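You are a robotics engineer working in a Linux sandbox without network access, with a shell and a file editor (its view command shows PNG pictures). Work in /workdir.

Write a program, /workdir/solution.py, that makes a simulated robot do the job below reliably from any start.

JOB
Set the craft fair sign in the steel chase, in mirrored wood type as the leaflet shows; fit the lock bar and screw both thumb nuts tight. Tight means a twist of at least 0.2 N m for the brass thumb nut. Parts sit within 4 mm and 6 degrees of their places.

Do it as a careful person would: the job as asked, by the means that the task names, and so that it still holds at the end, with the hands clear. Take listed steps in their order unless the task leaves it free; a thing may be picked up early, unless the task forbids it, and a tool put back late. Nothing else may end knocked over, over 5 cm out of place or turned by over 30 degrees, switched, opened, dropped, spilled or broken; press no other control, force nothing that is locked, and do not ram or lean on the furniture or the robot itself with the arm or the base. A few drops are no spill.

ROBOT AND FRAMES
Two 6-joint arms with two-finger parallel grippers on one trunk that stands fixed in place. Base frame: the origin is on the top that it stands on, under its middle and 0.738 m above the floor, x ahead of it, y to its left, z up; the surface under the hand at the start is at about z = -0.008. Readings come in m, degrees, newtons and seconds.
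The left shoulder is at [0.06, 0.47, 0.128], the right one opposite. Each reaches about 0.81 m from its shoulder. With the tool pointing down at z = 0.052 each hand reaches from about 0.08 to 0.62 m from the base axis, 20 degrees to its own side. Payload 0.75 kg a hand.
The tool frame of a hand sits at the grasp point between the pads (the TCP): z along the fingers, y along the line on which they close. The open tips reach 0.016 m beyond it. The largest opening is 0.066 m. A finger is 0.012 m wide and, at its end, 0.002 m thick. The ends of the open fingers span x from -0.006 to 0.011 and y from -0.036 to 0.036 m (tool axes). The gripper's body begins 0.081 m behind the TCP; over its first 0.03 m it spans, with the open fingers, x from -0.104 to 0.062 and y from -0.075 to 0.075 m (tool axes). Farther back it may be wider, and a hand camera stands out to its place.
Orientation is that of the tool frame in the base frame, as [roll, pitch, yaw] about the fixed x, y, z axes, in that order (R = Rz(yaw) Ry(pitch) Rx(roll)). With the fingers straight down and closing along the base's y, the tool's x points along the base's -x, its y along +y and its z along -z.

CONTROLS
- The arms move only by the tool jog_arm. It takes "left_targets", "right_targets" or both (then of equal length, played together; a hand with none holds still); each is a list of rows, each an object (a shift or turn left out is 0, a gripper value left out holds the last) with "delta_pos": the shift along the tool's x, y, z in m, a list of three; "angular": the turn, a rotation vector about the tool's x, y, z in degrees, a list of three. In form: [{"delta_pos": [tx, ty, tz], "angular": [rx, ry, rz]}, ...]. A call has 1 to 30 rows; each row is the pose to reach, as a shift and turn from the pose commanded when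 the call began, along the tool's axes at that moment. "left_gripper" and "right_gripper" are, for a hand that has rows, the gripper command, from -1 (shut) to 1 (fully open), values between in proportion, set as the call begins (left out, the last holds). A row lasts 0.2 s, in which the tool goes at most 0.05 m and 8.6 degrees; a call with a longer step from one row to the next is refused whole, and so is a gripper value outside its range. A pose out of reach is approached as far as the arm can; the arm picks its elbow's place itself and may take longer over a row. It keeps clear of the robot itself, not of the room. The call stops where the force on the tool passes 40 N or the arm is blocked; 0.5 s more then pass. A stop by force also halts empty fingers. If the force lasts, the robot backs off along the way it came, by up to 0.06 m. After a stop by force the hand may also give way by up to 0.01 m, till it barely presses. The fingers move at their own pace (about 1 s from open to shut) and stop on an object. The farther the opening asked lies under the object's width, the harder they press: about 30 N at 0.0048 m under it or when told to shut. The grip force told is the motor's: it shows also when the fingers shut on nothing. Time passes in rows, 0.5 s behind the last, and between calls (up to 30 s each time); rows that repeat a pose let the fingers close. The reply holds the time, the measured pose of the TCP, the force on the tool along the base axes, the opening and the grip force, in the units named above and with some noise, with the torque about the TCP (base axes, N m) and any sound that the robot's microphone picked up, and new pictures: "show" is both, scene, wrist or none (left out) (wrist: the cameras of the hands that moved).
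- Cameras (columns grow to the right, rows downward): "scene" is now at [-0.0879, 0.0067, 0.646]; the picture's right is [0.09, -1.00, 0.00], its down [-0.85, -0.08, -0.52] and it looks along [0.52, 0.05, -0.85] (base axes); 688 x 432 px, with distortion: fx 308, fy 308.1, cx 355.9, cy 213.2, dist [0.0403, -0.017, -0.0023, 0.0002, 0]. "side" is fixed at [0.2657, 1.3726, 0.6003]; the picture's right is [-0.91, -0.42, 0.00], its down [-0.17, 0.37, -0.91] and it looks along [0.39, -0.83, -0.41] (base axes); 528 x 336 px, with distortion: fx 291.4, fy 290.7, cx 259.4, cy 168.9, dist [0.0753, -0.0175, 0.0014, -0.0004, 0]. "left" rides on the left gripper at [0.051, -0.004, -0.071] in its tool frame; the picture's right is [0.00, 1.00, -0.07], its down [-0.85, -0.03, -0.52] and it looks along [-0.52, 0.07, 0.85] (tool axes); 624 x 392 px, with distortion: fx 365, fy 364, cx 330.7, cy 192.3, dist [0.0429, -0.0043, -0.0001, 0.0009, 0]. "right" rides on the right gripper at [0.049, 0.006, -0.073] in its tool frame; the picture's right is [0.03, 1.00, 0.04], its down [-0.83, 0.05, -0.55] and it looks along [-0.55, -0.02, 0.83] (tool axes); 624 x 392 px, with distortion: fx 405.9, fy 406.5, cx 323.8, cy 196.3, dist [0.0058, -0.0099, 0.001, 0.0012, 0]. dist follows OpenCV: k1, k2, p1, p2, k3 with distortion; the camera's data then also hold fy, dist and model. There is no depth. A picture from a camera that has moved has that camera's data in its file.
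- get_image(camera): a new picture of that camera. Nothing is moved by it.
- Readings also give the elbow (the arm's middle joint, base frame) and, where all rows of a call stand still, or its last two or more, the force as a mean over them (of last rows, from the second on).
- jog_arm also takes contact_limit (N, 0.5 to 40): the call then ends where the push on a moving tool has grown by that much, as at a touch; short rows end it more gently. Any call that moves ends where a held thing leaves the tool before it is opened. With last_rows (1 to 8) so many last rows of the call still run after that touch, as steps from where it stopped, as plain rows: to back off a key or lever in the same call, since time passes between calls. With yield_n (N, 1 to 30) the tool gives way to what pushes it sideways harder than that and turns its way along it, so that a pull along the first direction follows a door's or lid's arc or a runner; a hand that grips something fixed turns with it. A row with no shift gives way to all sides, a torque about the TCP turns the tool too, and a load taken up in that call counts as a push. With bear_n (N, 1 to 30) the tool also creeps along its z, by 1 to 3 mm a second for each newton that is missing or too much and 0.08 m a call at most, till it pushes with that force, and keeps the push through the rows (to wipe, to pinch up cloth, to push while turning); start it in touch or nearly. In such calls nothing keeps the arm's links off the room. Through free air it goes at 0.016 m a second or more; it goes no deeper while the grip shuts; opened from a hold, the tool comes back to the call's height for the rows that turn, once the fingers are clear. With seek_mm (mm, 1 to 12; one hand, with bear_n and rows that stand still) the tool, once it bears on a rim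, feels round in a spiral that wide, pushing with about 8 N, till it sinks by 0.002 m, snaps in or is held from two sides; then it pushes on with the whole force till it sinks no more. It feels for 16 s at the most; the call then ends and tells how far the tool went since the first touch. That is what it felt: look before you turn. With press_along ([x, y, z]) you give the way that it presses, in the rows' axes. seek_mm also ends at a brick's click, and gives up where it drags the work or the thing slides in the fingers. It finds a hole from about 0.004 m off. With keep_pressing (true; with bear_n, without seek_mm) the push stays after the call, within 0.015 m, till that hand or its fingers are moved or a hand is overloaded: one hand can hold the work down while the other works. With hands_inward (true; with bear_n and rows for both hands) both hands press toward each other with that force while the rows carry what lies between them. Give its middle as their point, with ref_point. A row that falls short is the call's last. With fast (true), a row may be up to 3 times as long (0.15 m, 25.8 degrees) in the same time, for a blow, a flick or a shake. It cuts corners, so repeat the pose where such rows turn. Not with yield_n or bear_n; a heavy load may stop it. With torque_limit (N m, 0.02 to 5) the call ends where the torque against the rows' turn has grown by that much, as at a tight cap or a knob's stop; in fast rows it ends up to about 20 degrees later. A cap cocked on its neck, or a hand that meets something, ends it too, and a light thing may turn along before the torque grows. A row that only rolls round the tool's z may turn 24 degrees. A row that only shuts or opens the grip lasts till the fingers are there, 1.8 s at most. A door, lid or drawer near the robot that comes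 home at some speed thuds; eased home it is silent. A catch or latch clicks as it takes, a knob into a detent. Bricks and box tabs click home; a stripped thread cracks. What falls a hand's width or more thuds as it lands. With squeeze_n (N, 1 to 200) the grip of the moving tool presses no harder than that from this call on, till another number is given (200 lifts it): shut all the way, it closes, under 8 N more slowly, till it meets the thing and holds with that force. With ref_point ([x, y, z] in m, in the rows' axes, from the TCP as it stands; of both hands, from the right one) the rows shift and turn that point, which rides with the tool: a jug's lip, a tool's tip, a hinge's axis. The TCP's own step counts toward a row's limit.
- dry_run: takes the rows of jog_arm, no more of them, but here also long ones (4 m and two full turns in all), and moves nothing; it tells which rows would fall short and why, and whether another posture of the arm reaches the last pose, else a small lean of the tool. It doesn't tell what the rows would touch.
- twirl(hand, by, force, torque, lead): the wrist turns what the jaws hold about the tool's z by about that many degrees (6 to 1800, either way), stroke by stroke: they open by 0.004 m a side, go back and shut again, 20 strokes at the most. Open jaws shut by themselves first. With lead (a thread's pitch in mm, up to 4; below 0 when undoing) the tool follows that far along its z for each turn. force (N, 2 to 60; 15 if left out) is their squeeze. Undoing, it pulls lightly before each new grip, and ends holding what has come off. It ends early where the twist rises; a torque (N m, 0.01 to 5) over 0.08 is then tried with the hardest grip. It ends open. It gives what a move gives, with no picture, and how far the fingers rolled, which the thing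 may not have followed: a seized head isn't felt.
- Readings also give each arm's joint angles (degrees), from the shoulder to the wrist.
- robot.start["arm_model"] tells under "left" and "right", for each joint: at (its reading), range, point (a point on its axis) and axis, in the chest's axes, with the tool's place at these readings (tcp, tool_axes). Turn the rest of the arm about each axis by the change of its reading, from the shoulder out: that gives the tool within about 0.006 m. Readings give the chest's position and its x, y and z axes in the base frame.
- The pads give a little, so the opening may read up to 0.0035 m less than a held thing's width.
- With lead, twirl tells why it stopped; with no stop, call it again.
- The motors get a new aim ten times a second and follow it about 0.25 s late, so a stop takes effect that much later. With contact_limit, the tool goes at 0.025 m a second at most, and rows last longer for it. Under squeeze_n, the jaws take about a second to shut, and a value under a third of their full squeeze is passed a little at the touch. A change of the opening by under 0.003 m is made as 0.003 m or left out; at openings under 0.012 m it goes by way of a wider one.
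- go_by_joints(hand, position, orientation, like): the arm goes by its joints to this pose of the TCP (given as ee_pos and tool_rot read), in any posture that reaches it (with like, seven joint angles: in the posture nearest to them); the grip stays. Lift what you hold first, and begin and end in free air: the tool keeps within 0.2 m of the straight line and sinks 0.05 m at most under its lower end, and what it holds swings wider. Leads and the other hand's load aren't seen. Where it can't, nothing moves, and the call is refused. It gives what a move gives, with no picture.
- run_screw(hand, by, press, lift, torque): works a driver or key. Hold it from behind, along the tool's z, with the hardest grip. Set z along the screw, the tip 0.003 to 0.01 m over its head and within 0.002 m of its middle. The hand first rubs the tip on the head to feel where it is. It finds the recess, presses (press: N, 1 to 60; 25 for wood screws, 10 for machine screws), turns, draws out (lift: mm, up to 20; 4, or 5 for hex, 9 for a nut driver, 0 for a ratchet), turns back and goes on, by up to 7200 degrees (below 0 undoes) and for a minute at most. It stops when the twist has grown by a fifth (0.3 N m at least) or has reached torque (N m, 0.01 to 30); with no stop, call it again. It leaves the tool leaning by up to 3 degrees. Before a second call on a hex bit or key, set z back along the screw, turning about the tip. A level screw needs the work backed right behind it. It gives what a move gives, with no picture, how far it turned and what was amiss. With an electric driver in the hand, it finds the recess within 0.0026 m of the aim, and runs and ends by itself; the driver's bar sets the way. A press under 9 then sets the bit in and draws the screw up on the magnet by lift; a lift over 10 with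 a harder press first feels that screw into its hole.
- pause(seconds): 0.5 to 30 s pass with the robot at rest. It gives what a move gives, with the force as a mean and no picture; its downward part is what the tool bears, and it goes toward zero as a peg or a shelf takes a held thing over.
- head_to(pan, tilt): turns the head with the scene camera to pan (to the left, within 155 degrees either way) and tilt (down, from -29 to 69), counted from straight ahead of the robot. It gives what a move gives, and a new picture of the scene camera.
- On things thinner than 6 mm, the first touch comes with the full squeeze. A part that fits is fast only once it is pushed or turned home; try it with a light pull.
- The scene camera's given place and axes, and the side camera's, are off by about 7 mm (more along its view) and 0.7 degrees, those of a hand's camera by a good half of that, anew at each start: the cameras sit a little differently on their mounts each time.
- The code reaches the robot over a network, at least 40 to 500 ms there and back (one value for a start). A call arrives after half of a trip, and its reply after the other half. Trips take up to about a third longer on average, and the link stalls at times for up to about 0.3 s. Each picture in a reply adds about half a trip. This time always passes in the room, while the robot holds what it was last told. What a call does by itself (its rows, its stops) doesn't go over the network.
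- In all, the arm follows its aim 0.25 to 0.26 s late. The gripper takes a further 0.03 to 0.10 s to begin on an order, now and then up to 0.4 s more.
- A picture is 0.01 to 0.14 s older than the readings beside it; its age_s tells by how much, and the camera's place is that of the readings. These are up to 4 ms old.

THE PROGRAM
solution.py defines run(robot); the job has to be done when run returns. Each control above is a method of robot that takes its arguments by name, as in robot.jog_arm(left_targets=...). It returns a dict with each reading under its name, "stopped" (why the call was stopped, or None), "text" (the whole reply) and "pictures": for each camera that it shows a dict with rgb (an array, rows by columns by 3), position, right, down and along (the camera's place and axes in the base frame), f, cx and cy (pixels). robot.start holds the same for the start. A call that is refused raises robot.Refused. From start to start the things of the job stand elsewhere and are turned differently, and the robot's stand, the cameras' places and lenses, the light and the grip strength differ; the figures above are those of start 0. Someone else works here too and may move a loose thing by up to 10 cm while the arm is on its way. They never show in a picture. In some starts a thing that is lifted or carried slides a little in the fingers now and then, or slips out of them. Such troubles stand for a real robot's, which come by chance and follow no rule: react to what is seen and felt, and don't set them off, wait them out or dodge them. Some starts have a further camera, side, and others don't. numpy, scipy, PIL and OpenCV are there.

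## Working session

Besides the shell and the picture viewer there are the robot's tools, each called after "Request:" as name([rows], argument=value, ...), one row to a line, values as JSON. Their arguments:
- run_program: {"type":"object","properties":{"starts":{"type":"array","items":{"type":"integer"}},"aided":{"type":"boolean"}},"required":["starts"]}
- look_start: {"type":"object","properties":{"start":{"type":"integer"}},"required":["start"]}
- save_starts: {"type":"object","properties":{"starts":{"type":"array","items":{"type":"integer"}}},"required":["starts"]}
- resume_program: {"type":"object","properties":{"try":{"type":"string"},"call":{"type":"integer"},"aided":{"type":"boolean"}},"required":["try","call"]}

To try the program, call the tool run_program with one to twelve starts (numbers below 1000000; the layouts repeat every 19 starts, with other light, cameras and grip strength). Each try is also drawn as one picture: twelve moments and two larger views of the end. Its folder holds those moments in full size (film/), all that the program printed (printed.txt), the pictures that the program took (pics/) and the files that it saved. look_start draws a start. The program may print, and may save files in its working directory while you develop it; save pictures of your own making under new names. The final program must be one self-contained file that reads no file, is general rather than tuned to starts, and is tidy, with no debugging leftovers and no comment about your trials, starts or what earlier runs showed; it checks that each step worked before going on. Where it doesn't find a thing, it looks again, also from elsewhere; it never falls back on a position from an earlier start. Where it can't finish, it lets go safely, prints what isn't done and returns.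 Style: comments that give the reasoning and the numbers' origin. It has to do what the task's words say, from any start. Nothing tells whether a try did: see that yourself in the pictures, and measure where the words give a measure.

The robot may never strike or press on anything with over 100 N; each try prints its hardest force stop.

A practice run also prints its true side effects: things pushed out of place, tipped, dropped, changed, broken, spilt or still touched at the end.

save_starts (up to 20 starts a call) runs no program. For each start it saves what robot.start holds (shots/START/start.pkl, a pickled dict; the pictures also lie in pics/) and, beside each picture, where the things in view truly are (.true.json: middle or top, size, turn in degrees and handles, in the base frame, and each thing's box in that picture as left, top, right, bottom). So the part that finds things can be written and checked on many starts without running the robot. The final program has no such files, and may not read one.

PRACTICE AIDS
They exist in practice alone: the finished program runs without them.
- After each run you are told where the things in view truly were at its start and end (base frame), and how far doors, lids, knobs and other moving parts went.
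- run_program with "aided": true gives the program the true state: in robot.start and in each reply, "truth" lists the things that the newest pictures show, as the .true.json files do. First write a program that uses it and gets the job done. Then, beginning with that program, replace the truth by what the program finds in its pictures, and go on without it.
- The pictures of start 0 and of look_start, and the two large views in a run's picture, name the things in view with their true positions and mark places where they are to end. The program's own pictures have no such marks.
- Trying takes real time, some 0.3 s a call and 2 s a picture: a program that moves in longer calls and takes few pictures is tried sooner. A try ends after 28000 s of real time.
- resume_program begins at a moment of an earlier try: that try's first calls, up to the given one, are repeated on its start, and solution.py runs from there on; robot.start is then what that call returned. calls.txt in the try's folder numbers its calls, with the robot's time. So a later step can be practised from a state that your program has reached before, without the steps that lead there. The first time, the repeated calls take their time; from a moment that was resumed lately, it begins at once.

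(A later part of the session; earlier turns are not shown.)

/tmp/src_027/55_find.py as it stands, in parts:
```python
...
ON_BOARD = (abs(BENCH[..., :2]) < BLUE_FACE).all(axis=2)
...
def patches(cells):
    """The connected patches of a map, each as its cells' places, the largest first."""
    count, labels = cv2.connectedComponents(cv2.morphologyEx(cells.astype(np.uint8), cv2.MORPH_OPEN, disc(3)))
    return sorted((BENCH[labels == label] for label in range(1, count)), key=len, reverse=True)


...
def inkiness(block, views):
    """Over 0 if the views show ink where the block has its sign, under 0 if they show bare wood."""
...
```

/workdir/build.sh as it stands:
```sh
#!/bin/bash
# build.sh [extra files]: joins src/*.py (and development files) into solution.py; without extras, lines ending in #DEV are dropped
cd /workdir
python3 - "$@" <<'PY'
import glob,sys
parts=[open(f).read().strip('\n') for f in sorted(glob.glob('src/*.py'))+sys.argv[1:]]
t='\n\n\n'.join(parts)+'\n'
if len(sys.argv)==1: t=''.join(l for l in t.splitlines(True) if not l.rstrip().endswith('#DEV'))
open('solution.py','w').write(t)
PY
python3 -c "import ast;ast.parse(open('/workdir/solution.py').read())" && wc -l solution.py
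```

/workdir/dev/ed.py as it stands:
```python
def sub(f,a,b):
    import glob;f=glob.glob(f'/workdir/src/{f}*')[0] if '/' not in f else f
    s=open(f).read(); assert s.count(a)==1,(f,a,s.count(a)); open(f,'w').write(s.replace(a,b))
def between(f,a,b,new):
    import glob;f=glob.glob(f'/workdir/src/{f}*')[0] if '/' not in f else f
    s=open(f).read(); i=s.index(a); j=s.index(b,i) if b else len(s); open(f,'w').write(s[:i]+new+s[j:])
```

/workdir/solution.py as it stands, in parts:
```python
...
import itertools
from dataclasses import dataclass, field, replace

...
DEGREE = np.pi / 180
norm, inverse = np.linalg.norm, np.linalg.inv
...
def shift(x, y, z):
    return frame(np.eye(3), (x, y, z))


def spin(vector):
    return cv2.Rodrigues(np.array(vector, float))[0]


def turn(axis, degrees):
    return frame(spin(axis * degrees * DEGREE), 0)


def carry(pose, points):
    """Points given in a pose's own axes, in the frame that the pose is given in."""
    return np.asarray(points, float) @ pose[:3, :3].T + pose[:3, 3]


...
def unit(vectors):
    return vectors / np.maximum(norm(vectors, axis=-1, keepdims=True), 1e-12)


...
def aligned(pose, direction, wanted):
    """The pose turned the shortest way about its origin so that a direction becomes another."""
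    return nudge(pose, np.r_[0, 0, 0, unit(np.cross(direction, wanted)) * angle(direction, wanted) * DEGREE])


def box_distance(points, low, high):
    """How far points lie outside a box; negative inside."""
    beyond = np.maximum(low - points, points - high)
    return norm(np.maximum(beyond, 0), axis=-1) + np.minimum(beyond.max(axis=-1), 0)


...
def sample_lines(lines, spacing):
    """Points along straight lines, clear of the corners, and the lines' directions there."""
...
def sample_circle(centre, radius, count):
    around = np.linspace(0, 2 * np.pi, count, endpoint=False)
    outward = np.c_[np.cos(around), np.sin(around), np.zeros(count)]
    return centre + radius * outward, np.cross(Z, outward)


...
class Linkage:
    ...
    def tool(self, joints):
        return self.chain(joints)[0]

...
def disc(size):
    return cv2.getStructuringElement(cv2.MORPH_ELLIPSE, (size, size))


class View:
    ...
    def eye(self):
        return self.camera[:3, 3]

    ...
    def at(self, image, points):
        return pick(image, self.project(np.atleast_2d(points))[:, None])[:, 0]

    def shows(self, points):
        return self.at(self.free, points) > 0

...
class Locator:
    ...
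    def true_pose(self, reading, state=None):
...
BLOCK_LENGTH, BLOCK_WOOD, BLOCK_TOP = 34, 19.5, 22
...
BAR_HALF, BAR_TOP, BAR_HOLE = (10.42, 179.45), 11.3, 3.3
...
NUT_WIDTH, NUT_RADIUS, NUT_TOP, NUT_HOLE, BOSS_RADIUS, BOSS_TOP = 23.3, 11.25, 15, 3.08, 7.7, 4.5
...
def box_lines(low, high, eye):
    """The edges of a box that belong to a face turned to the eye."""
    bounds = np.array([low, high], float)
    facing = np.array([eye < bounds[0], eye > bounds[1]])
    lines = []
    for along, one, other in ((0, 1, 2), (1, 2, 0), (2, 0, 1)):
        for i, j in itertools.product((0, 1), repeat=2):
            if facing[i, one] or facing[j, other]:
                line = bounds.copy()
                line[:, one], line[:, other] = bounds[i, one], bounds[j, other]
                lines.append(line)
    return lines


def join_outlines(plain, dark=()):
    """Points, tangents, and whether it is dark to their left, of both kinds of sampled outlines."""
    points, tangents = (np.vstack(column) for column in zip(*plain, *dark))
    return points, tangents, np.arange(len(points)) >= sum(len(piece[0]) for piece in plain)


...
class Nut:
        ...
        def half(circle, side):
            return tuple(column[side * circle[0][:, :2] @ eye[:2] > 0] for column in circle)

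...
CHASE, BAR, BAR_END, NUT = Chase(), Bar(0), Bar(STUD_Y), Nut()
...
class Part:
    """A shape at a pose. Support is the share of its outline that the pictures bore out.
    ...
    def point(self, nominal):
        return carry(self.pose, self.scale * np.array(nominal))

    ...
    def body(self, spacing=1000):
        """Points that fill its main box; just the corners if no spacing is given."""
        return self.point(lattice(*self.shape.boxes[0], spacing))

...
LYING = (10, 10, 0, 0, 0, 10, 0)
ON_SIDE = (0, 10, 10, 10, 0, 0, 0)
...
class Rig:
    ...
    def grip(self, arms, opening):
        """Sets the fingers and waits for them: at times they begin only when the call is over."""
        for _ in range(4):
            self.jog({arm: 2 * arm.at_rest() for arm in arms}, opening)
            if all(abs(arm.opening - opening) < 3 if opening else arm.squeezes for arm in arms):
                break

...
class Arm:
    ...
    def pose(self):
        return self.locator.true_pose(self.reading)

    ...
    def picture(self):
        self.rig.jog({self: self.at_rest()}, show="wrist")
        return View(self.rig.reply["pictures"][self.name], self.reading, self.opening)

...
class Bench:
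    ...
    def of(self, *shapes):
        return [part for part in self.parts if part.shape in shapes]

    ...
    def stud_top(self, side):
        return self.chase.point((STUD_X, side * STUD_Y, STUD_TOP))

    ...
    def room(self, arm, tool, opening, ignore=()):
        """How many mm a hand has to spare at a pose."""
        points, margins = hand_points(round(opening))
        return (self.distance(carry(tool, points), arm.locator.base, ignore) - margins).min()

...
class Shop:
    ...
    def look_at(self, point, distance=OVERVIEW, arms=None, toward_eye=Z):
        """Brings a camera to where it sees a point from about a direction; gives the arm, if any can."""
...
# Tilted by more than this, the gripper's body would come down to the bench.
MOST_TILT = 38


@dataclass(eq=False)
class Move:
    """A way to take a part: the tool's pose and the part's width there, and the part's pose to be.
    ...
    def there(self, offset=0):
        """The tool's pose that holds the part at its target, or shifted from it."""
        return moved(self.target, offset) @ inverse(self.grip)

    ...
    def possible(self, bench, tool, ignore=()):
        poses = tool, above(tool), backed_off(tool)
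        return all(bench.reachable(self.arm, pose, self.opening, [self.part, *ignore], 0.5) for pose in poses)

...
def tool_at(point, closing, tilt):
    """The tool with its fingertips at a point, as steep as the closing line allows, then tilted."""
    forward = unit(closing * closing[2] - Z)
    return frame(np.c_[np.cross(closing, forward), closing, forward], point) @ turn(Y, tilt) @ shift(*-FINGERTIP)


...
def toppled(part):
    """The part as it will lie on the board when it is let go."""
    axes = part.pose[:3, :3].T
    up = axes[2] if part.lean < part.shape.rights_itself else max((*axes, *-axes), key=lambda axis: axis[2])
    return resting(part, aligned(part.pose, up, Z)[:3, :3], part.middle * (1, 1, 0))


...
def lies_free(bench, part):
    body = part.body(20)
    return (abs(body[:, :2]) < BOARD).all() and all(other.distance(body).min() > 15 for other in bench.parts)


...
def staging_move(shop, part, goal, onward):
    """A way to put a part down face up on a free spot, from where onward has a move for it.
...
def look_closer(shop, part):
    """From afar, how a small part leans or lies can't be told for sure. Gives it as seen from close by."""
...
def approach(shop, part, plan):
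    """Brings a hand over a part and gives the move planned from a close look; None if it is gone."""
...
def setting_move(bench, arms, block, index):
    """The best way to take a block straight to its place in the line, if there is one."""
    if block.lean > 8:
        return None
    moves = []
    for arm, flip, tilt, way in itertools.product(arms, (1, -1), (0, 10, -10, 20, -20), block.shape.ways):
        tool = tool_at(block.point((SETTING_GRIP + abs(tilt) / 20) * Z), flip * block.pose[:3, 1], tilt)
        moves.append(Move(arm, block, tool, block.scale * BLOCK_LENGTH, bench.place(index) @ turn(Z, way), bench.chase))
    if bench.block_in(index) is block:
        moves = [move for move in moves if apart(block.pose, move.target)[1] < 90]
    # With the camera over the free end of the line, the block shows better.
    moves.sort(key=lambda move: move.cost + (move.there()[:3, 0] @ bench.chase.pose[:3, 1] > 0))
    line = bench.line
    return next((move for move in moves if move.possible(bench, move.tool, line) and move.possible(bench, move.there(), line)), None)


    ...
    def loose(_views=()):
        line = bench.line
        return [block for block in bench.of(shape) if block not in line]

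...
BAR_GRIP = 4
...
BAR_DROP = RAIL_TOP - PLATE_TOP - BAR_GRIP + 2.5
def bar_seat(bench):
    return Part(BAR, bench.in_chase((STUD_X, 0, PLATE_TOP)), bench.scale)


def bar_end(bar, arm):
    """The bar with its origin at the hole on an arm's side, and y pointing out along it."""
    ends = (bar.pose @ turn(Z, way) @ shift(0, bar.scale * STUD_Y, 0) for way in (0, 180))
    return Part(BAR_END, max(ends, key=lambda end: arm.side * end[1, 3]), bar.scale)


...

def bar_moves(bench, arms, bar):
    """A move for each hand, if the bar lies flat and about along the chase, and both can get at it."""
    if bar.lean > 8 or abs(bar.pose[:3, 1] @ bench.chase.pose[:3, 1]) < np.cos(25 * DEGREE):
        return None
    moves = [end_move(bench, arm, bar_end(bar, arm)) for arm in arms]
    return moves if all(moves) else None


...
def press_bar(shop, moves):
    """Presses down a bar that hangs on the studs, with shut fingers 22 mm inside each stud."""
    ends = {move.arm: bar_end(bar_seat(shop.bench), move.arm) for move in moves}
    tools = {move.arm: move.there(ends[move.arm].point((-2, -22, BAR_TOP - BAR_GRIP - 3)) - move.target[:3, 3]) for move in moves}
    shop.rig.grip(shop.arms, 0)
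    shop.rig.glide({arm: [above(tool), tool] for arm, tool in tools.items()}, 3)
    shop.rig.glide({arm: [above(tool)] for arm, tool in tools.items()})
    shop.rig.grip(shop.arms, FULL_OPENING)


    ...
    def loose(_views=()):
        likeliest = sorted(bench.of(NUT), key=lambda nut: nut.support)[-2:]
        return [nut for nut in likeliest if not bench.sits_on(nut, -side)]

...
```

```bash
cd /workdir && awk 'length>120 && !/#DEV$/{print FILENAME":"FNR":"$0}' src/*.py; python3 - <<'EOF'
import ast,re,collections
s=open('/workdir/solution.py').read();t=ast.parse(s)
names=collections.Counter(re.findall(r'[A-Za-z_]\w*',s))
defs=set()
for n in ast.walk(t):
    if isinstance(n,(ast.FunctionDef,ast.ClassDef)): defs.add(n.name)
    if isinstance(n,ast.Name) and isinstance(n.ctx,ast.Store): defs.add(n.id)
    if isinstance(n,ast.Attribute) and isinstance(n.ctx,ast.Store): defs.add(n.attr)
    if isinstance(n,ast.alias): defs.add(n.asname or n.name)
print('once:',[d for d in defs if names[d]==1])
for f in ast.walk(t):
    if isinstance(f,ast.FunctionDef):
        st={n.id for n in ast.walk(f) if isinstance(n,ast.Name) and isinstance(n.ctx,ast.Store)}|{a.arg for a in f.args.args}
        ld={n.id for n in ast.walk(f) if isinstance(n,ast.Name) and isinstance(n.ctx,ast.Load)}
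        u=[x for x in st-ld if not x.startswith('_') and x!='self']
        if u: print(f.name,u)
EOF
```

```text
src/50_parts.py:85:        self.rim, self.tangents = sample_lines([(loop[k - 1], loop[k]) for loop in loops for k in range(len(loop))], 1.2)
src/50_parts.py:159:        flanks = sample_lines([(side + BOSS_TOP * Z, side + NUT_TOP * Z) for side in (aside, -aside)], 1.2 + 5 * steep**2)
src/50_parts.py:160:        rims = [half(top, 1 if steep < 0 else -1), half(sample_circle(0 * Z, BOSS_RADIUS, 28), -1 if -0.5 < steep < 0 else 1)]
src/50_parts.py:207:        return [view for view in views if view.shows(self.body(10)).mean() > 0.7 and unit(view.eye - self.middle)[2] > 0.3]
src/50_parts.py:211:        return np.min([box_distance(local, self.scale * low, self.scale * high) for low, high in self.shape.boxes], axis=0)
src/55_find.py:51:        for patch in patches(cv2.morphologyEx((steel & ON_BOARD).astype(np.uint8), cv2.MORPH_OPEN, disc(narrowest)))[:1]:
src/55_find.py:99:    lies = [(np.eye(4), LYING), (turn(X, 180), LYING), *((turn(Z, yaw) @ turn(Y, 90), ON_SIDE) for yaw in range(0, 360, 30))]
src/55_find.py:344:        ink = (colours[:, 1] < 0.4 * wood[1]) & ((colours[:, 2] > 0.7 * colours[:, 0]) | (colours[:, 1] < 0.4 * colours[:, 0]))
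src/55_find.py:359:                block = Part(shape, wood_middle @ turn(Z, way) @ lie @ shift(0, 0, -scale * BLOCK_WOOD / 2), scale, unread=True)
src/55_find.py:364:                    found += [(block.support + 0.05 * np.tanh(3 * inkiness(block, showing)), block)] * int(block.support > 0.55)
src/60_arm.py:34:                    {"delta_pos": (step[:3] / 1000).tolist(), "angular": (step[3:] / DEGREE).tolist()} for step in steps]
src/70_shop.py:48:            rooms = [self.bench.room(arm, arm.locator.true_pose(arm.linkage.tool(joints)), arm.opening) for joints in path]
src/70_shop.py:84:        arms = (self.look_at(part.middle, 200, toward_eye=Z + 0.6 * side) for side in (-before, np.cross(Z, before), before))
src/70_shop.py:91:            views = [arm.picture() for place in carry(arm.locator.base, places) if self.look_at(place + aside * Y, arms=[arm])]
src/72_handle.py:139:            if lies_free(rest, lain) and move.possible(rest, move.there()) and (lain.lean > 60 or onward(rest, toppled(lain))):
src/75_type.py:26:    return next((move for move in moves if move.possible(bench, move.tool, line) and move.possible(bench, move.there(), line)), None)
src/75_type.py:113:            if move := obstacle and approach(shop, obstacle, lambda: staging_move(shop, obstacle, place, lambda *_: True)):
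src/80_bar.py:26:    tools = (tool_at(end.point((BAR_GRIP + abs(tilt) / 20) * Z), -end.pose[:3, 0], tilt) for tilt in (0, 10, -10, 20, -20))
src/80_bar.py:29:                and move.possible(bench, move.there((BAR_DROP + 1) * Z), bench.of(BAR))), key=lambda move: move.cost, default=None)
src/80_bar.py:84:    tools = {move.arm: move.there(ends[move.arm].point((-2, -22, BAR_TOP - BAR_GRIP - 3)) - move.target[:3, 3]) for move in moves}
src/85_nuts.py:32:        axes = spin(Z * (np.arctan2(inward[1], inward[0]) + (180 - yaw) * DEGREE)) @ aligned(nut.pose, nut.pose[:3, 2], Z)[:3, :3]
src/85_nuts.py:36:    return next((move for move in moves if move.possible(bench, move.tool) and move.possible(bench, move.there())), None)
src/85_nuts.py:51:    nut = look_closer(shop, min(loose(), key=lambda nut: norm(nut.middle - top) - norm(nut.middle - bench.stud_top(-side))))
once: ['__post_init__', 'field']
box_lines ['along']
outline ['eye']
```

```bash
cd /workdir && sed -n 140,271p src/50_parts.py; sed -n 40,60p src/55_find.py; sed -n 92,108p src/55_find.py; sed -n 335,365p src/55_find.py
```

```text
class Nut:
    name = "thumb nut"
    boxes = [np.array([(-NUT_RADIUS, -NUT_RADIUS, 0), (NUT_RADIUS, NUT_RADIUS, NUT_TOP)])]
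    grips = [(turn(Z, yaw)[:3, 0], NUT_WIDTH) for yaw in range(0, 180, 30)]
    rights_itself = 22

    @staticmethod
    def outline(eye):
        steep = unit(eye - NUT_TOP / 2 * Z)[2]
        top, bottom = (sample_circle(z * Z, NUT_RADIUS, 40) for z in (NUT_TOP, BOSS_TOP))
        holes = [sample_circle(NUT_TOP * (steep > 0) * Z, NUT_HOLE, 20)] * int(abs(steep) > 0.5)
        if steep > 0.5:
            return join_outlines([top], holes)

        def half(circle, side):
            return tuple(column[side * circle[0][:, :2] @ eye[:2] > 0] for column in circle)

        # Otherwise little but its silhouette stands out.
        aside = NUT_RADIUS * unit(np.cross(Z, eye))
        flanks = sample_lines([(side + BOSS_TOP * Z, side + NUT_TOP * Z) for side in (aside, -aside)], 1.2 + 5 * steep**2)
        rims = [half(top, 1 if steep < 0 else -1), half(sample_circle(0 * Z, BOSS_RADIUS, 28), -1 if -0.5 < steep < 0 else 1)]
        return join_outlines([flanks, *rims, half(bottom, -1 if steep < -0.5 else 1)], holes)


BLOCKS = {sign: Block(sign) for sign in GLYPHS}
CHASE, BAR, BAR_END, NUT = Chase(), Bar(0), Bar(STUD_Y), Nut()


@dataclass(eq=False)
class Part:
    """A shape at a pose. Support is the share of its outline that the pictures bore out.

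    Of an unread block only the wood has been seen, and on which side its sign is. Of a packed one
    only the sign counts, as its neighbours hide its edges.
    """

    shape: object
    pose: np.ndarray
    scale: float
    support: float = 0
    unread: bool = False
    packed: bool = False

    def point(self, nominal):
        return carry(self.pose, self.scale * np.array(nominal))

    @property
    def middle(self):
        return self.point(np.mean(self.shape.boxes[0], axis=0))

    @property
    def face(self):
        """The middle of its top."""
        return self.point(self.shape.boxes[0][1] * Z)

    def body(self, spacing=1000):
        """Points that fill its main box; just the corners if no spacing is given."""
        return self.point(lattice(*self.shape.boxes[0], spacing))

    @property
    def lean(self):
        return angle(self.pose[:3, 2], Z)

    def legible(self, view):
        return isinstance(self.shape, Block) and not self.unread and unit(view.eye - self.face) @ self.pose[:3, 2] > 0.6

    def showing(self, views):
        return [view for view in views if view.shows(self.body(10)).mean() > 0.7 and unit(view.eye - self.middle)[2] > 0.3]

    def distance(self, points):
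        local = carry(inverse(self.pose), points)
        return np.min([box_distance(local, self.scale * low, self.scale * high) for low, high in self.shape.boxes], axis=0)

    def outline(self, view):
        """The part of its outline that lies in the free part of a picture."""
        points, tangents, rising = self.shape.outline(carry(inverse(self.pose), view.eye) / self.scale)
        shown = view.shows(self.point(points)) & ~np.where(rising, self.unread, self.packed)
        return self.point(points[shown]), tangents[shown] @ self.pose[:3, :3].T, rising[shown]


# How far a part may be from its first guess: along and about (degrees) its own axes, and in scale.
LYING = (10, 10, 0, 0, 0, 10, 0)
ON_SIDE = (0, 10, 10, 10, 0, 0, 0)
ON_END = (10, 0, 10, 0, 10, 0, 0)
UPRIGHT = (10, 10, 5, 0, 0, 10, 0)
STEADY = (4, 4, 4, 4, 4, 4, 0)
LOOSE = (10, 10, 10, 15, 15, 15, 0)
ON_STUD = (0.4, 0.4, 4, 1, 1, 0.2, 0)
RESIZED = (10, 10, 0, 0, 0, 10, 0.05)


def fit(part, views, freedom=LYING, reaches=(3, 2, 1, 0.7)):
    """The part moved till its outline lies on the pictures' edges, sought within reaches (mm)."""
    guess, part = part, replace(part, support=0)
    axes = np.eye(7)
    axes[:6, :6] = np.kron(np.eye(2), part.pose[:3, :3])
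    spread = np.maximum(freedom, 1e-5) * np.repeat([1, DEGREE, 1], (3, 3, 1))
    stiffness = axes / spread**2 @ axes.T
    for reach in reaches:
        rows = []
        for view in views:
            points, tangents, rising = part.outline(view)
            if len(points) < 12:
                continue
            within = max(2, round(reach * view.focal[0] / np.median(norm(points - view.eye, axis=1))))
            pixels, normals, weights = view.edges(points, tangents, rising, within)
            errors, slopes = view.pulls(points, pixels, normals)
            levers = points - part.pose[:3, 3]
            slopes = np.c_[slopes, np.cross(levers, slopes), (levers * slopes).sum(axis=1)]
            rows.append(np.c_[weights, errors / within, slopes / within])
        if not rows:
            return replace(guess, support=0)
        rows = np.vstack(rows)
        weights, errors, slopes = rows[:, 0], rows[:, 1], rows[:, 2:]
        drift = np.r_[gap(guess.pose, part.pose), part.scale - guess.scale]
        step, _ = robust_step(errors, slopes, weights, 0.2, stiffness, drift)
        support = np.mean(weights * np.exp(-((errors - slopes @ step) / 0.5) ** 2))
        part = replace(part, pose=nudge(part.pose, step), scale=part.scale + step[6], support=support)
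    return part


def best(parts):
    return max(parts, key=lambda part: part.support, default=None)


def distinct(parts, distance, merit=lambda part: part.support):
    """The best of each group of parts that lie on one spot."""
    kept = []
    for part in sorted(parts, key=merit, reverse=True):
        if all(norm(part.middle - other.middle) > distance for other in kept):
            kept.append(part)
    return kept


def ground(point):
    return 0 if (abs(point[:2]) < BOARD).all() else TABLE


def find_chase(views):
    """The chase. With type in it, only its rail and end blocks show as steel, 14 mm off its middle."""
    steel = colour_map(views, 13, lambda green, blue: (blue > -0.22) & (blue < BLUE) & (abs(green) < 0.15))
    found = []
    for narrowest in (11, 5):
        for patch in patches(cv2.morphologyEx((steel & ON_BOARD).astype(np.uint8), cv2.MORPH_OPEN, disc(narrowest)))[:1]:
            pose, length = long_pose(patch)
            scale = np.clip(length / (2 * CHASE_HALF[1]), 0.95, 1.07)
            for way, aside in itertools.product((0, 180), (0, -14)):
                guess = Part(CHASE, pose @ turn(Z, way) @ shift(aside, 0, 0), scale)
                found.append(fit(guess, views, RESIZED, (10, 7, 4, 2, 1, 1)))
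    return best(part for part in found if part.support > 0.4)


def find_bar(views, scale):
                spots += [spot] * all(norm(spot - other) > 3 for other in spots)
    return [spot + NUT_TOP * Z for spot in spots]


def nuts_in(view, scale):
    """The nuts that a picture may show: on either end or on the rim, on the bench or on the chase."""
    lies = [(np.eye(4), LYING), (turn(X, 180), LYING), *((turn(Z, yaw) @ turn(Y, 90), ON_SIDE) for yaw in range(0, 360, 30))]
    found = []
    for spot, height, (lie, freedom) in itertools.product(brass_spots(view), (0, 18, 28), lies):
        nut = Part(NUT, lie, scale)
        knurl = nut.point((BOSS_TOP + NUT_TOP) / 2 * Z)
        place = view.hit(view.project(spot), ground(spot) + height + knurl[2] - nut.body()[:, 2].min())
        found.append((fit(replace(nut, pose=moved(lie, place - knurl)), [view], freedom), LOOSE if height else freedom))
    return [(nut, freedom) for nut, freedom in found if nut.support > 0.5]



def inkiness(block, views):
    """Over 0 if the views show ink where the block has its sign, under 0 if they show bare wood."""
    face = block.point(lattice(block.shape.high * (-0.7, -0.7, 1.05), block.shape.high * (0.7, 0.7, 1.05), 2))
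    votes = []
    for view in views:
        wood = view.at(view.rgb, block.middle * (1, 1, 0) + block.body()[:, 2].max() * Z)[0]
        colours = view.at(view.rgb, face) + 4
        # Shade darkens the wood but keeps it warm; black ink is grey, and red ink has little green.
        ink = (colours[:, 1] < 0.4 * wood[1]) & ((colours[:, 2] > 0.7 * colours[:, 0]) | (colours[:, 1] < 0.4 * colours[:, 0]))
        votes.append(max(0, unit(view.eye - block.face) @ block.pose[:3, 2]) * (ink.mean() - 0.2))
    return sum(votes)


def find_unread(views, shape, scale, vacant):
    """A block that lies on a side, an end or its face, on one of the spots that vacant allows."""
    found = []
    for lie, freedom in ((turn(Y, 90), ON_SIDE), (turn(X, 90), ON_END), (turn(X, 180), LYING)):
        size = scale * abs(lie[:3, :3]) @ (shape.high - shape.low)
        size[2] = scale * abs(lie[2, :3]) @ (shape.width, BLOCK_LENGTH, BLOCK_TOP)
        poses = [pose for _, pose in sorted(oblongs(views, size), key=lambda peak: -peak[0]) if vacant(pose[:3, 3])]
        for pose in poses[:4]:
            wood_middle = pose @ shift(0, 0, size[2] - scale * abs(lie[2, :3]) @ (shape.high - shape.low) / 2)
            for way in (0, 180):
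                block = Part(shape, wood_middle @ turn(Z, way) @ lie @ shift(0, 0, -scale * BLOCK_WOOD / 2), scale, unread=True)
                showing = block.showing(views)
                if len(showing) > 1:
                    block = fit(block, showing, freedom)
                    if block.support > 0.45: note('  unread', block.middle.round(), block.pose[:3, 2], block.support, inkiness(block, showing), len(showing))  #DEV
                    found += [(block.support + 0.05 * np.tanh(3 * inkiness(block, showing)), block)] * int(block.support > 0.55)
    return max(found, key=lambda entry: entry[0], default=(0, None))[1]
```

```bash
cd /workdir && cp -r src /tmp/src_before_tidy && python3 - <<'EOF'
exec(open('dev/ed.py').read())
sub('00','dataclass, field, replace','dataclass, replace')
sub('50','for along, one, other in ((0, 1, 2), (1, 2, 0), (2, 0, 1)):','for one, other in ((1, 2), (2, 0), (0, 1)):')
sub('50','''        self.rim, self.tangents = sample_lines([(loop[k - 1], loop[k]) for loop in loops for k in range(len(loop))], 1.2)
''','''        sides = [(loop[k - 1], loop[k]) for loop in loops for k in range(len(loop))]
        self.rim, self.tangents = sample_lines(sides, 1.2)
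''')
sub('50','''        flanks = sample_lines([(side + BOSS_TOP * Z, side + NUT_TOP * Z) for side in (aside, -aside)], 1.2 + 5 * steep**2)
        rims = [half(top, 1 if steep < 0 else -1), half(sample_circle(0 * Z, BOSS_RADIUS, 28), -1 if -0.5 < steep < 0 else 1)]
        return join_outlines([flanks, *rims, half(bottom, -1 if steep < -0.5 else 1)], holes)
''','''        flanks = [(side + BOSS_TOP * Z, side + NUT_TOP * Z) for side in (aside, -aside)]
        rims = [half(top, 1 if steep < 0 else -1),
                half(sample_circle(0 * Z, BOSS_RADIUS, 28), -1 if -0.5 < steep < 0 else 1),
                half(bottom, -1 if steep < -0.5 else 1)]
        return join_outlines([sample_lines(flanks, 1.2 + 5 * steep**2), *rims], holes)
''')
sub('50','''        return [view for view in views if view.shows(self.body(10)).mean() > 0.7 and unit(view.eye - self.middle)[2] > 0.3]
''','''        return [view for view in views
                if view.shows(self.body(10)).mean() > 0.7 and unit(view.eye - self.middle)[2] > 0.3]
''')
sub('50','''        return np.min([box_distance(local, self.scale * low, self.scale * high) for low, high in self.shape.boxes], axis=0)
''','''        distances = [box_distance(local, self.scale * low, self.scale * high) for low, high in self.shape.boxes]
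        return np.min(distances, axis=0)
''')
sub('55','''        for patch in patches(cv2.morphologyEx((steel & ON_BOARD).astype(np.uint8), cv2.MORPH_OPEN, disc(narrowest)))[:1]:
''','''        broad = cv2.morphologyEx((steel & ON_BOARD).astype(np.uint8), cv2.MORPH_OPEN, disc(narrowest))
        for patch in patches(broad)[:1]:
''')
sub('55','''    lies = [(np.eye(4), LYING), (turn(X, 180), LYING), *((turn(Z, yaw) @ turn(Y, 90), ON_SIDE) for yaw in range(0, 360, 30))]
''','''    lies = [(np.eye(4), LYING), (turn(X, 180), LYING)]
    lies += [(turn(Z, yaw) @ turn(Y, 90), ON_SIDE) for yaw in range(0, 360, 30)]
''')
sub('55','''        colours = view.at(view.rgb, face) + 4
''','''        red, green, blue = view.at(view.rgb, face).T + 4
''')
sub('55','''(colours[:, 1] < 0.4 * wood[1]) & ((colours[:, 2] > 0.7 * colours[:, 0]) | (colours[:, 1] < 0.4 * colours[:, 0]))''','''(green < 0.4 * wood[1]) & ((blue > 0.7 * red) | (green < 0.4 * red))''')
sub('55','''                block = Part(shape, wood_middle @ turn(Z, way) @ lie @ shift(0, 0, -scale * BLOCK_WOOD / 2), scale, unread=True)
''','''                guess = wood_middle @ turn(Z, way) @ lie @ shift(0, 0, -scale * BLOCK_WOOD / 2)
                block = Part(shape, guess, scale, unread=True)
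''')
sub('55','''                    found += [(block.support + 0.05 * np.tanh(3 * inkiness(block, showing)), block)] * int(block.support > 0.55)
''','''                    if block.support > 0.55:
                        found.append((block.support + 0.05 * np.tanh(3 * inkiness(block, showing)), block))
''')
sub('60','''(step[3:] / DEGREE).tolist()} for step in steps]''','''(step[3:] / DEGREE).tolist()}
                    for step in steps]''')
sub('70','''            rooms = [self.bench.room(arm, arm.locator.true_pose(arm.linkage.tool(joints)), arm.opening) for joints in path]
''','''            poses = (arm.locator.true_pose(arm.linkage.tool(joints)) for joints in path)
            rooms = [self.bench.room(arm, pose, arm.opening) for pose in poses]
''')
sub('70','''        arms = (self.look_at(part.middle, 200, toward_eye=Z + 0.6 * side) for side in (-before, np.cross(Z, before), before))
''','''        sides = -before, np.cross(Z, before), before
        arms = (self.look_at(part.middle, 200, toward_eye=Z + 0.6 * side) for side in sides)
''')
sub('70','''            views = [arm.picture() for place in carry(arm.locator.base, places) if self.look_at(place + aside * Y, arms=[arm])]
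''','''            views = [arm.picture() for place in carry(arm.locator.base, places)
                     if self.look_at(place + aside * Y, arms=[arm])]
''')
sub('72','''            if lies_free(rest, lain) and move.possible(rest, move.there()) and (lain.lean > 60 or onward(rest, toppled(lain))):
''','''            fits = lies_free(rest, lain) and move.possible(rest, move.there())
            if fits and (lain.lean > 60 or onward(rest, toppled(lain))):
''')
sub('75','''    return next((move for move in moves if move.possible(bench, move.tool, line) and move.possible(bench, move.there(), line)), None)
''','''    return next((move for move in moves
                 if move.possible(bench, move.tool, line) and move.possible(bench, move.there(), line)), None)
''')
sub('75','''            if move := obstacle and approach(shop, obstacle, lambda: staging_move(shop, obstacle, place, lambda *_: True)):
''','''            move = obstacle and approach(shop, obstacle, lambda: staging_move(shop, obstacle, place, lambda *_: True))
            if move:
''')
between('80','    tools = (tool_at(end.point(','def bar_moves','''    tools = (tool_at(end.point((BAR_GRIP + abs(tilt) / 20) * Z), -end.pose[:3, 0], tilt) for tilt in SMALL_TILTS)
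    moves = [Move(arm, end, tool, end.scale * 2 * BAR_HALF[0], seat.pose, bench.chase) for tool in tools]
    moves = [move for move in moves if move.possible(bench, move.tool, bench.of(BAR))
             and move.possible(bench, move.there((BAR_DROP + 1) * Z), bench.of(BAR))]
    return min(moves, key=lambda move: move.cost, default=None)


''')
sub('75','(0, 10, -10, 20, -20)','SMALL_TILTS')
sub('72','''MOST_TILT = 38
''','''MOST_TILT = 38
# These get the hand past a neighbour or a joint's limit where it needn't turn a part over.
SMALL_TILTS = (0, 10, -10, 20, -20)
''')
between('80','    ends = {move.arm: bar_end(bar_seat','    shop.rig.grip(shop.arms, 0)','''    tools = {}
    for move in moves:
        spot = bar_end(bar_seat(shop.bench), move.arm).point((-2, -22, BAR_TOP - BAR_GRIP - 3))
        tools[move.arm] = move.there(spot - move.target[:3, 3])
''')
sub('85','''    moves = []
    for arm, yaw in itertools.product(arms, range(0, 360, 20)):
        axes = spin(Z * (np.arctan2(inward[1], inward[0]) + (180 - yaw) * DEGREE)) @ aligned(nut.pose, nut.pose[:3, 2], Z)[:3, :3]
''','''    upright, moves = aligned(nut.pose, nut.pose[:3, 2], Z)[:3, :3], []
    for arm, yaw in itertools.product(arms, range(0, 360, 20)):
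        axes = spin(Z * (np.arctan2(inward[1], inward[0]) + (180 - yaw) * DEGREE)) @ upright
''')
sub('85','''    return next((move for move in moves if move.possible(bench, move.tool) and move.possible(bench, move.there())), None)
''','''    return next((move for move in moves
                 if move.possible(bench, move.tool) and move.possible(bench, move.there())), None)
''')
sub('85','''    nut = look_closer(shop, min(loose(), key=lambda nut: norm(nut.middle - top) - norm(nut.middle - bench.stud_top(-side))))
''','''    nearer = min(loose(), key=lambda nut: norm(nut.middle - top) - norm(nut.middle - bench.stud_top(-side)))
    nut = look_closer(shop, nearer)
''')
EOF
./build.sh; awk 'length>120{print FILENAME":"FNR": "length}' solution.py; grep -n -i "start [0-9]\|trial\|\brun[s]\? [0-9]\|earlier\|truth\|debug" solution.py; python3 -c "import solution"; rm -rf __pycache__; sed -n 1,40p src/55_find.py; sed -n 61,95p src/55_find.py;  sed -n 109,335p src/55_find.py
```

```text
2578 solution.py
# ------------------------------------------------------------------------------------------------
# Finding the parts
# ------------------------------------------------------------------------------------------------

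# The bench as a map of 2 mm cells: the board and a margin as wide as a part may be moved.
CELL = 2
BENCH = np.stack(np.meshgrid(*(np.arange(-half - 130, half + 130, CELL) for half in BOARD), [0.0], indexing="ij"),
                 axis=-1)[:, :, 0]
ON_BOARD = (abs(BENCH[..., :2]) < BLUE_FACE).all(axis=2)


def from_above(view, image, height):
    """An image as a map of the bench at a height, and where it is seen at under 55 degrees."""
    cells = BENCH + height * Z
    pixels = view.project(cells)
    return pick(image, pixels), (pick(view.free, pixels) > 0) & (unit(view.eye - cells)[..., 2] > 0.57)


def colour_map(views, height, test):
    """The cells of which most views show a tint (green and blue over red) that passes the test."""
    votes = np.zeros(BENCH.shape[:2])
    for view in views:
        tint, seen = from_above(view, view.tint, height)
        votes += seen * np.where(test(tint[..., 0], tint[..., 1]), 1, -0.9)
    return votes > 0


def patches(cells):
    """The connected patches of a map, each as its cells' places, the largest first."""
    count, labels = cv2.connectedComponents(cv2.morphologyEx(cells.astype(np.uint8), cv2.MORPH_OPEN, disc(3)))
    return sorted((BENCH[labels == label] for label in range(1, count)), key=len, reverse=True)


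def long_pose(patch):
    """The middle of a long patch with y along it, to the left, and its length."""
    corners = cv2.boxPoints(cv2.minAreaRect(patch[:, :2].astype(np.float32)))
    along = max(corners[1] - corners[0], corners[2] - corners[1], key=norm)
    along = along * np.copysign(1, along[1])
    return shift(*corners.mean(axis=0), 0) @ turn(Z, np.arctan2(-along[0], along[1]) / DEGREE), norm(along)

def find_bar(views, scale):
    """The bar, flat or on its edge. It is the reddest wood, but glare can pale a stretch of it."""
    on_edge = shift(-scale * BAR_TOP / 2, 0, scale * BAR_HALF[0]) @ turn(Y, 90)
    found = []
    for limit in (-0.42, -0.35, -0.28):
        red = colour_map(views, 7, lambda green, blue: (green < limit) & (blue < limit))
        for patch in patches(cv2.morphologyEx(red.astype(np.uint8), cv2.MORPH_CLOSE, np.ones((1, 21)))):
            pose, length = long_pose(patch)
            if not 250 < length < 450 or len(patch) * CELL**2 > 45 * length:
                continue
            # The first fit is to the redness alone, where shadows make no edges.
            tinted = [view.showing(400 * np.clip(view.tint[..., [0, 0, 0]] - limit, -0.1, 0.1)) for view in views]
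            # One end of the patch or the other is an end of the bar.
            places = [pose @ shift(0, end * (length / 2 - scale * BAR_HALF[1]), ground(pose[:3, 3])) for end in (1, -1)]
            # A bar that has tipped off the board has its top turned away from it.
            away = turn(Z, 180 * (pose[:3, 0] @ pose[:3, 3] < 0))
            for lie, freedom in ((np.eye(4), LYING), (away @ on_edge, ON_SIDE)):
                rough = [fit(Part(BAR, place @ lie, scale), tinted, freedom, (9, 6, 4, 2)) for place in places]
                found += [fit(part, views, freedom, (2, 1, 1)) for part in rough]
        if found and best(found).support > 0.6:
            break
    return best(part for part in found if part.support > 0.3)


def brass_spots(view):
    """Brass has less blue to its green than any wood; how much less depends on the camera."""
    tint, seen = from_above(view, view.tint, NUT_TOP)
    spots = []
    for limit in (-1.5, -1.2, -0.9, -0.7, -0.5):
        for patch in patches(seen & (tint[..., 1] - tint[..., 0] < limit) & (tint[..., 0] > -0.5)):
            spot = patch.mean(axis=0)
            if 200 < len(patch) * CELL**2 < 1000 and norm(patch - spot, axis=1).max() < 23:
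                spots += [spot] * all(norm(spot - other) > 3 for other in spots)
    return [spot + NUT_TOP * Z for spot in spots]



def find_nuts(views, scale):
    """The nuts that all pictures of their spots bear out."""
    merits = {}
    for nut, freedom in itertools.chain(*(nuts_in(view, scale) for view in views)):
        showing = nut.showing(views)
        nut = fit(nut, showing, freedom)
        # An upright nut's outline is the plainest, so it has to fit better. Most likely it is on the bench.
        merit = nut.support - 0.1 * (nut.lean < 20)
        if merit > (0.52 if len(showing) > 1 else 0.65):
            merits[nut] = merit + 0.08 * (freedom != LOOSE)
    return distinct(merits, 20, merits.get)


class GlyphBank:
    """Small pictures of each sign at each turn and slant, as seen along the line of sight."""

    SIZE, STEP, SLIDE = 30, 1.5, 6

    def __init__(self):
        slants = [(0, 0), *((30, a) for a in range(0, 180, 45)), *((48, a) for a in range(0, 180, 30))]
        fine = self._plane(3 * self.SIZE, self.STEP / 3)
        self.entries, faces, prints = [], [], []
        for shape, (slant, way) in itertools.product(BLOCKS.values(), slants):
            for yaw in range(0, 360 // len(shape.ways), 15):
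                axes = (turn(Z, way) @ turn(X, slant) @ turn(Z, yaw - way))[:3, :3]
                points = fine @ np.linalg.inv(axes[:2, :2]).T
                self.entries.append((shape, axes))
                faces.append(self._shrunk((abs(points) < shape.high[:2]).all(axis=2)) > 0.7)
                prints.append(-self._shrunk(shape.inked(points)))
        self.faces = np.array(faces, np.float32)
        self.areas = self.faces.sum(axis=1)
        prints = self.faces * (prints - ((self.faces * prints).sum(axis=1) / self.areas)[:, None])
        self.prints = unit(prints).astype(np.float32)

    @staticmethod
    def _plane(count, step):
        return np.stack(np.meshgrid(*2 * [step * (np.arange(count) - (count - 1) / 2)]), axis=-1)

    @staticmethod
    def _shrunk(image):
        return cv2.GaussianBlur(image.astype(np.float32), (0, 0), 1.6)[1::3, 1::3].ravel()

    def guesses(self, view, spot, scale):
        """The blocks whose sign best correlates with the picture round a spot."""
        toward = unit(view.eye - spot)
        right = unit(np.cross(toward, view.camera[:3, 1]))
        sight = np.c_[right, np.cross(toward, right), toward]
        plane = spot + self._plane(3 * (self.SIZE + 2 * self.SLIDE), scale * self.STEP / 3) @ sight[:, :2].T
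        # In green the red flower is as dark as the ink.
        patch = cv2.blur(pick(view.rgb, view.project(plane))[..., 1], (3, 3))[1::3, 1::3]
        windows = np.lib.stride_tricks.sliding_window_view(patch - patch.mean(), (self.SIZE, self.SIZE))
        windows = windows.reshape(-1, self.SIZE**2)
        spread = windows**2 @ self.faces.T - (windows @ self.faces.T) ** 2 / self.areas
        match = windows @ self.prints.T / np.sqrt(np.maximum(spread, 0) + 25 * self.areas)
        slides = self._plane(2 * self.SLIDE + 1, scale * self.STEP).reshape(-1, 2) @ sight[:, :2].T
        peaks = match.max(axis=0)
        tried = []
        for index in np.argsort(-peaks)[:40]:
            shape, axes = self.entries[index]
            if peaks[index] < max(0.6, peaks.max() - 0.12) or shape in tried:
                continue
            tried.append(shape)
            face = spot + slides[match[:, index].argmax()]
            # Most blocks lie level; if not, a slant toward the camera and one away from it look alike.
            up, mirror = unit(np.cross(Z, np.cross(sight @ axes[:, 1], toward))), np.diag([1, 1, -1])
            level = frame(np.c_[np.cross(up, Z), up, Z], view.hit(view.project(face), ground(face) + scale * 21))
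            for pose, freedom in ((level, UPRIGHT), (frame(sight @ axes, face), LOOSE),
                                  (frame(sight @ mirror @ axes @ mirror, face), LOOSE)):
                # The flower repeats every 60 degrees, but its block does not.
                for yaw in (0, 60, 120) if shape.sign == "*" else (0,):
                    guess = Part(shape, pose @ shift(0, 0, -scale * 21) @ turn(Z, yaw), scale)
                    yield fit(guess, [view], freedom, (5, 3, 2))


@functools.cache
def glyph_bank():
    return GlyphBank()


def likeness(block, view):
    """The correlation of the picture with the ink and the wood that the block would show."""
    shape = block.shape
    eye = carry(inverse(block.pose), view.eye) / block.scale - BLOCK_TOP * Z
    if unit(eye)[2] < 0.35:
        return 0
    face = lattice(shape.high * (-1, -1, 1) + (1, 1, 0), shape.high - (1, 1, 0), 1.2)
    wall = eye / eye[2] * (BLOCK_TOP - BLOCK_WOOD)
    ink = np.mean([np.max([shape.inked(face + near + k * wall) for k in (0, 0.5, 1)], axis=0)
                   for near in 0.6 * np.array([X, Y, -X, -Y])], axis=0)
    shown = view.shows(block.point(face))
    if shown.mean() < 0.7:
        return 0
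    red, green, blue = view.at(view.rgb, block.point(face[shown])).T
    wood = ink[shown] < 0.5
    # The wood is warm in colour and some three times as bright as the ink.
    if wood.all() or not wood.any() or blue[wood].mean() > 0.85 * red[wood].mean():
        return 0
    if green[wood].mean() < 1.35 * green[~wood].mean():
        return 0
    # Shade on the wood and gloss on the ink are cut off.
    green = np.log(np.clip(green, np.median(green[~wood]), np.median(green[wood])) + 5)
    return -np.cov(ink[shown], green)[0, 1] / np.sqrt(ink[shown].var() * (green.var() + 0.002))


def levelled(part, view):
    """The part refitted as lying level, if it nearly does so on the table, the board or the chase.

    The bar may do so on its edge; a picture then tells little of its height.
    """
    on_edge = part.shape is BAR and part.lean > 45
    up = part.pose[:3, 0] * np.sign(part.pose[2, 0]) if on_edge else part.pose[:3, 2]
    rise = np.ptp(part.body() @ up)
    top = part.middle + up * rise / 2 if on_edge else part.face
    height = ground(top) if on_edge else min(TABLE, 0, part.scale * PLATE_TOP, key=lambda z: abs(z + rise - top[2]))
    off = 0 if on_edge else abs(height + rise - top[2])
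    if angle(up, Z) > 12 or off > 6:
        return part
    pose = shift(*view.hit(view.project(top), height + rise)) @ aligned(np.eye(4), up, Z) @ shift(*-top) @ part.pose
    level = fit(replace(part, pose=pose), [view], ON_SIDE if on_edge else LYING, (2, 1, 0.7))
    # Nothing here is thin enough to prop a part up by a mm or two, so that much is the fit's error.
    nearly = angle(up, Z) < 5 and off < 3
    return level if level.support > part.support - (0.25 if nearly else 0.06) else part


def block_at(view, spot, scale):
    """The block whose sign the picture shows round a spot, if any."""
    found = [fit(guess, [view], LOOSE, (2, 1, 0.7)) for guess in glyph_bank().guesses(view, spot, scale)]
    scores = [likeness(block, view) for block in found]
    # Any dark strip looks somewhat like an I, so that letter has to match better.
    ranks = {block: score + block.support - block.lean / 1000 for block, score in zip(found, scores)
             if min(score - 0.84, block.support - 0.58) > 0.08 * (block.shape.sign == "I")}
    return max(ranks, key=ranks.get, default=None)


def seen_again(part, view):
    """The part measured anew in a close picture; None if it isn't within about a centimetre."""
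    legible, found = part.legible(view), []
    for offset in (0 * X, *np.vstack([4 * np.eye(3), -4 * np.eye(3), 8 * np.eye(3), -8 * np.eye(3)])):
        guess = replace(part, pose=part.pose @ shift(*offset))
        guess = fit(fit(guess, [view], STEADY, (4, 3)), [view], LOOSE if legible else STEADY, (2, 1.5, 1, 0.7))
        # In the hand's shadow a sign matches less well, which a good outline makes up for.
        if guess.support > 0.6 and (not legible or likeness(guess, view) + guess.support > 1.25):
            found.append(guess)
            if guess.support > 0.78:
                break
    return best(found)


def seen_in_line(block, view):
    """A block measured anew as standing on the chase's plate, if it does."""
    pose = aligned(block.pose, block.pose[:3, 2], Z)
    pose[2, 3] = block.scale * PLATE_TOP
    found = best(fit(replace(block, pose=pose @ shift(along, 0, 0), packed=True), [view]) for along in (0, 3, -3))
    return found if found.support > 0.65 and likeness(found, view) > 0.85 else None


def seen_on_stud(nut, top, view):
    """A nut measured anew as sitting on a stud, if it does. That tells its height far better."""
    guesses = (replace(nut, pose=shift(*top) @ shift(0, 0, -depth)) for depth in (4, 8, 11))
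    found = best(fit(guess, [view], ON_STUD) for guess in guesses)
    return found if found.support > 0.55 else None


def blocks_in(view, scale):
    """The blocks whose sign a picture shows.

    They are sought where there is much ink: strokes up to 12 mm wide that lack the warm colour of
    what is on both sides of them, or a spot that is redder than all round it.
    """
    warmth = np.maximum(cv2.blur(view.rgb[..., 0] - view.rgb[..., 2], (2, 2)), 0)
    around = cv2.morphologyEx(warmth, cv2.MORPH_CLOSE, disc(2 * round(6 * view.focal[0] / view.eye[2]) + 3))
    strokes = (around > 15) & (warmth < 0.35 * around) & (view.tint[..., 1] < BLUE + 0.1)
    layers, seen = from_above(view, np.dstack([strokes, view.tint]), 16)
    red = (cv2.morphologyEx(layers[..., 1], cv2.MORPH_BLACKHAT, disc(17)) > 0.3) & (layers[..., 1] < -0.5)
    ink = cv2.GaussianBlur((layers[..., 0] + 0.5 * red) * seen, (0, 0), 4.5)
    peaks = (ink == cv2.dilate(ink, disc(11))) & (ink > 0.055)
    found = [block_at(view, spot + 16 * Z, scale) for spot in BENCH[peaks & seen]]
    return [levelled(block, view) for block in distinct(filter(None, found), 10)]


def readings(block, views):
    """The block's likeness in each view that has its whole sign in plain sight."""
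    return [likeness(block, view) for view in views
            if block.legible(view) and view.shows(block.point(block.shape.rim + BLOCK_WOOD * Z)).mean() > 0.9]


def find_blocks(views, scale):
    """The blocks that one picture shows and the others bear out."""
    merits = {}
    for block in itertools.chain(*(blocks_in(view, scale) for view in views)):
        showing = block.showing(views)
        block = fit(block, showing, LOOSE if block.lean > 1 else LYING)
        merit = sum(score - 0.35 for score in readings(block, showing))
        if merit > 0.45 and block.support > 0.5 and -4 < block.body()[:, 2].min() - TABLE < 50:
            merits[block] = merit + 0.2 * (block.lean < 1)
    return distinct(merits, 14, merits.get)


def oblongs(views, size):
    """The level poses at which the bench best shows the rim of a box's top, with how well it does."""
    ground_map = np.where((abs(BENCH[..., :2]) < BOARD).all(axis=2, keepdims=True), 0, TABLE)
    slopes, count = 0, 0.5
    for view in views:
        # In the mean of the views only those edges stay sharp that are truly at this height.
        light, seen = from_above(view, np.log(cv2.GaussianBlur(view.rgb, (0, 0), 1.2) + 10), ground_map + size[2])
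        seen = cv2.erode(seen.astype(np.uint8), disc(3))[..., None]
        slopes, count = slopes + seen * np.array(np.gradient(light, axis=(0, 1))), count + seen
    slopes = (slopes / count).astype(np.float32)
    yaws, scores = range(0, 180, 12), []
    for yaw in yaws:
        axes, sides = turn(Z, yaw)[:2, :2], []
        cells = lattice((-24, -24), (24, 24), CELL).reshape(25, 25, 2) @ axes
        for across, along in ((0, 1), (1, 0)):
            step, drift = (norm(np.tensordot(axes[:, k], slopes, 1), axis=2) for k in (across, along))
            edge = np.clip((step - drift) / 0.1, 0, 1).astype(np.float32)
            for side in (0.5, -0.5):
                line = np.maximum(CELL - abs(cells[..., across] - side * size[across]), 0)
                line *= abs(cells[..., along]) < size[along] / 2 - CELL
                sides.append(cv2.filter2D(edge, -1, line / line.sum()))
        scores.append(np.prod(np.add(sides, 0.15), axis=0))
    score = np.max(scores, axis=0)
    peaks = (score == cv2.dilate(score, disc(9))) & (score > 0.08)
    return [(value, shift(*spot[:2], ground(spot)) @ turn(Z, yaws[index]))
            for value, spot, index in zip(score[peaks], BENCH[peaks], np.argmax(scores, axis=0)[peaks])]
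```

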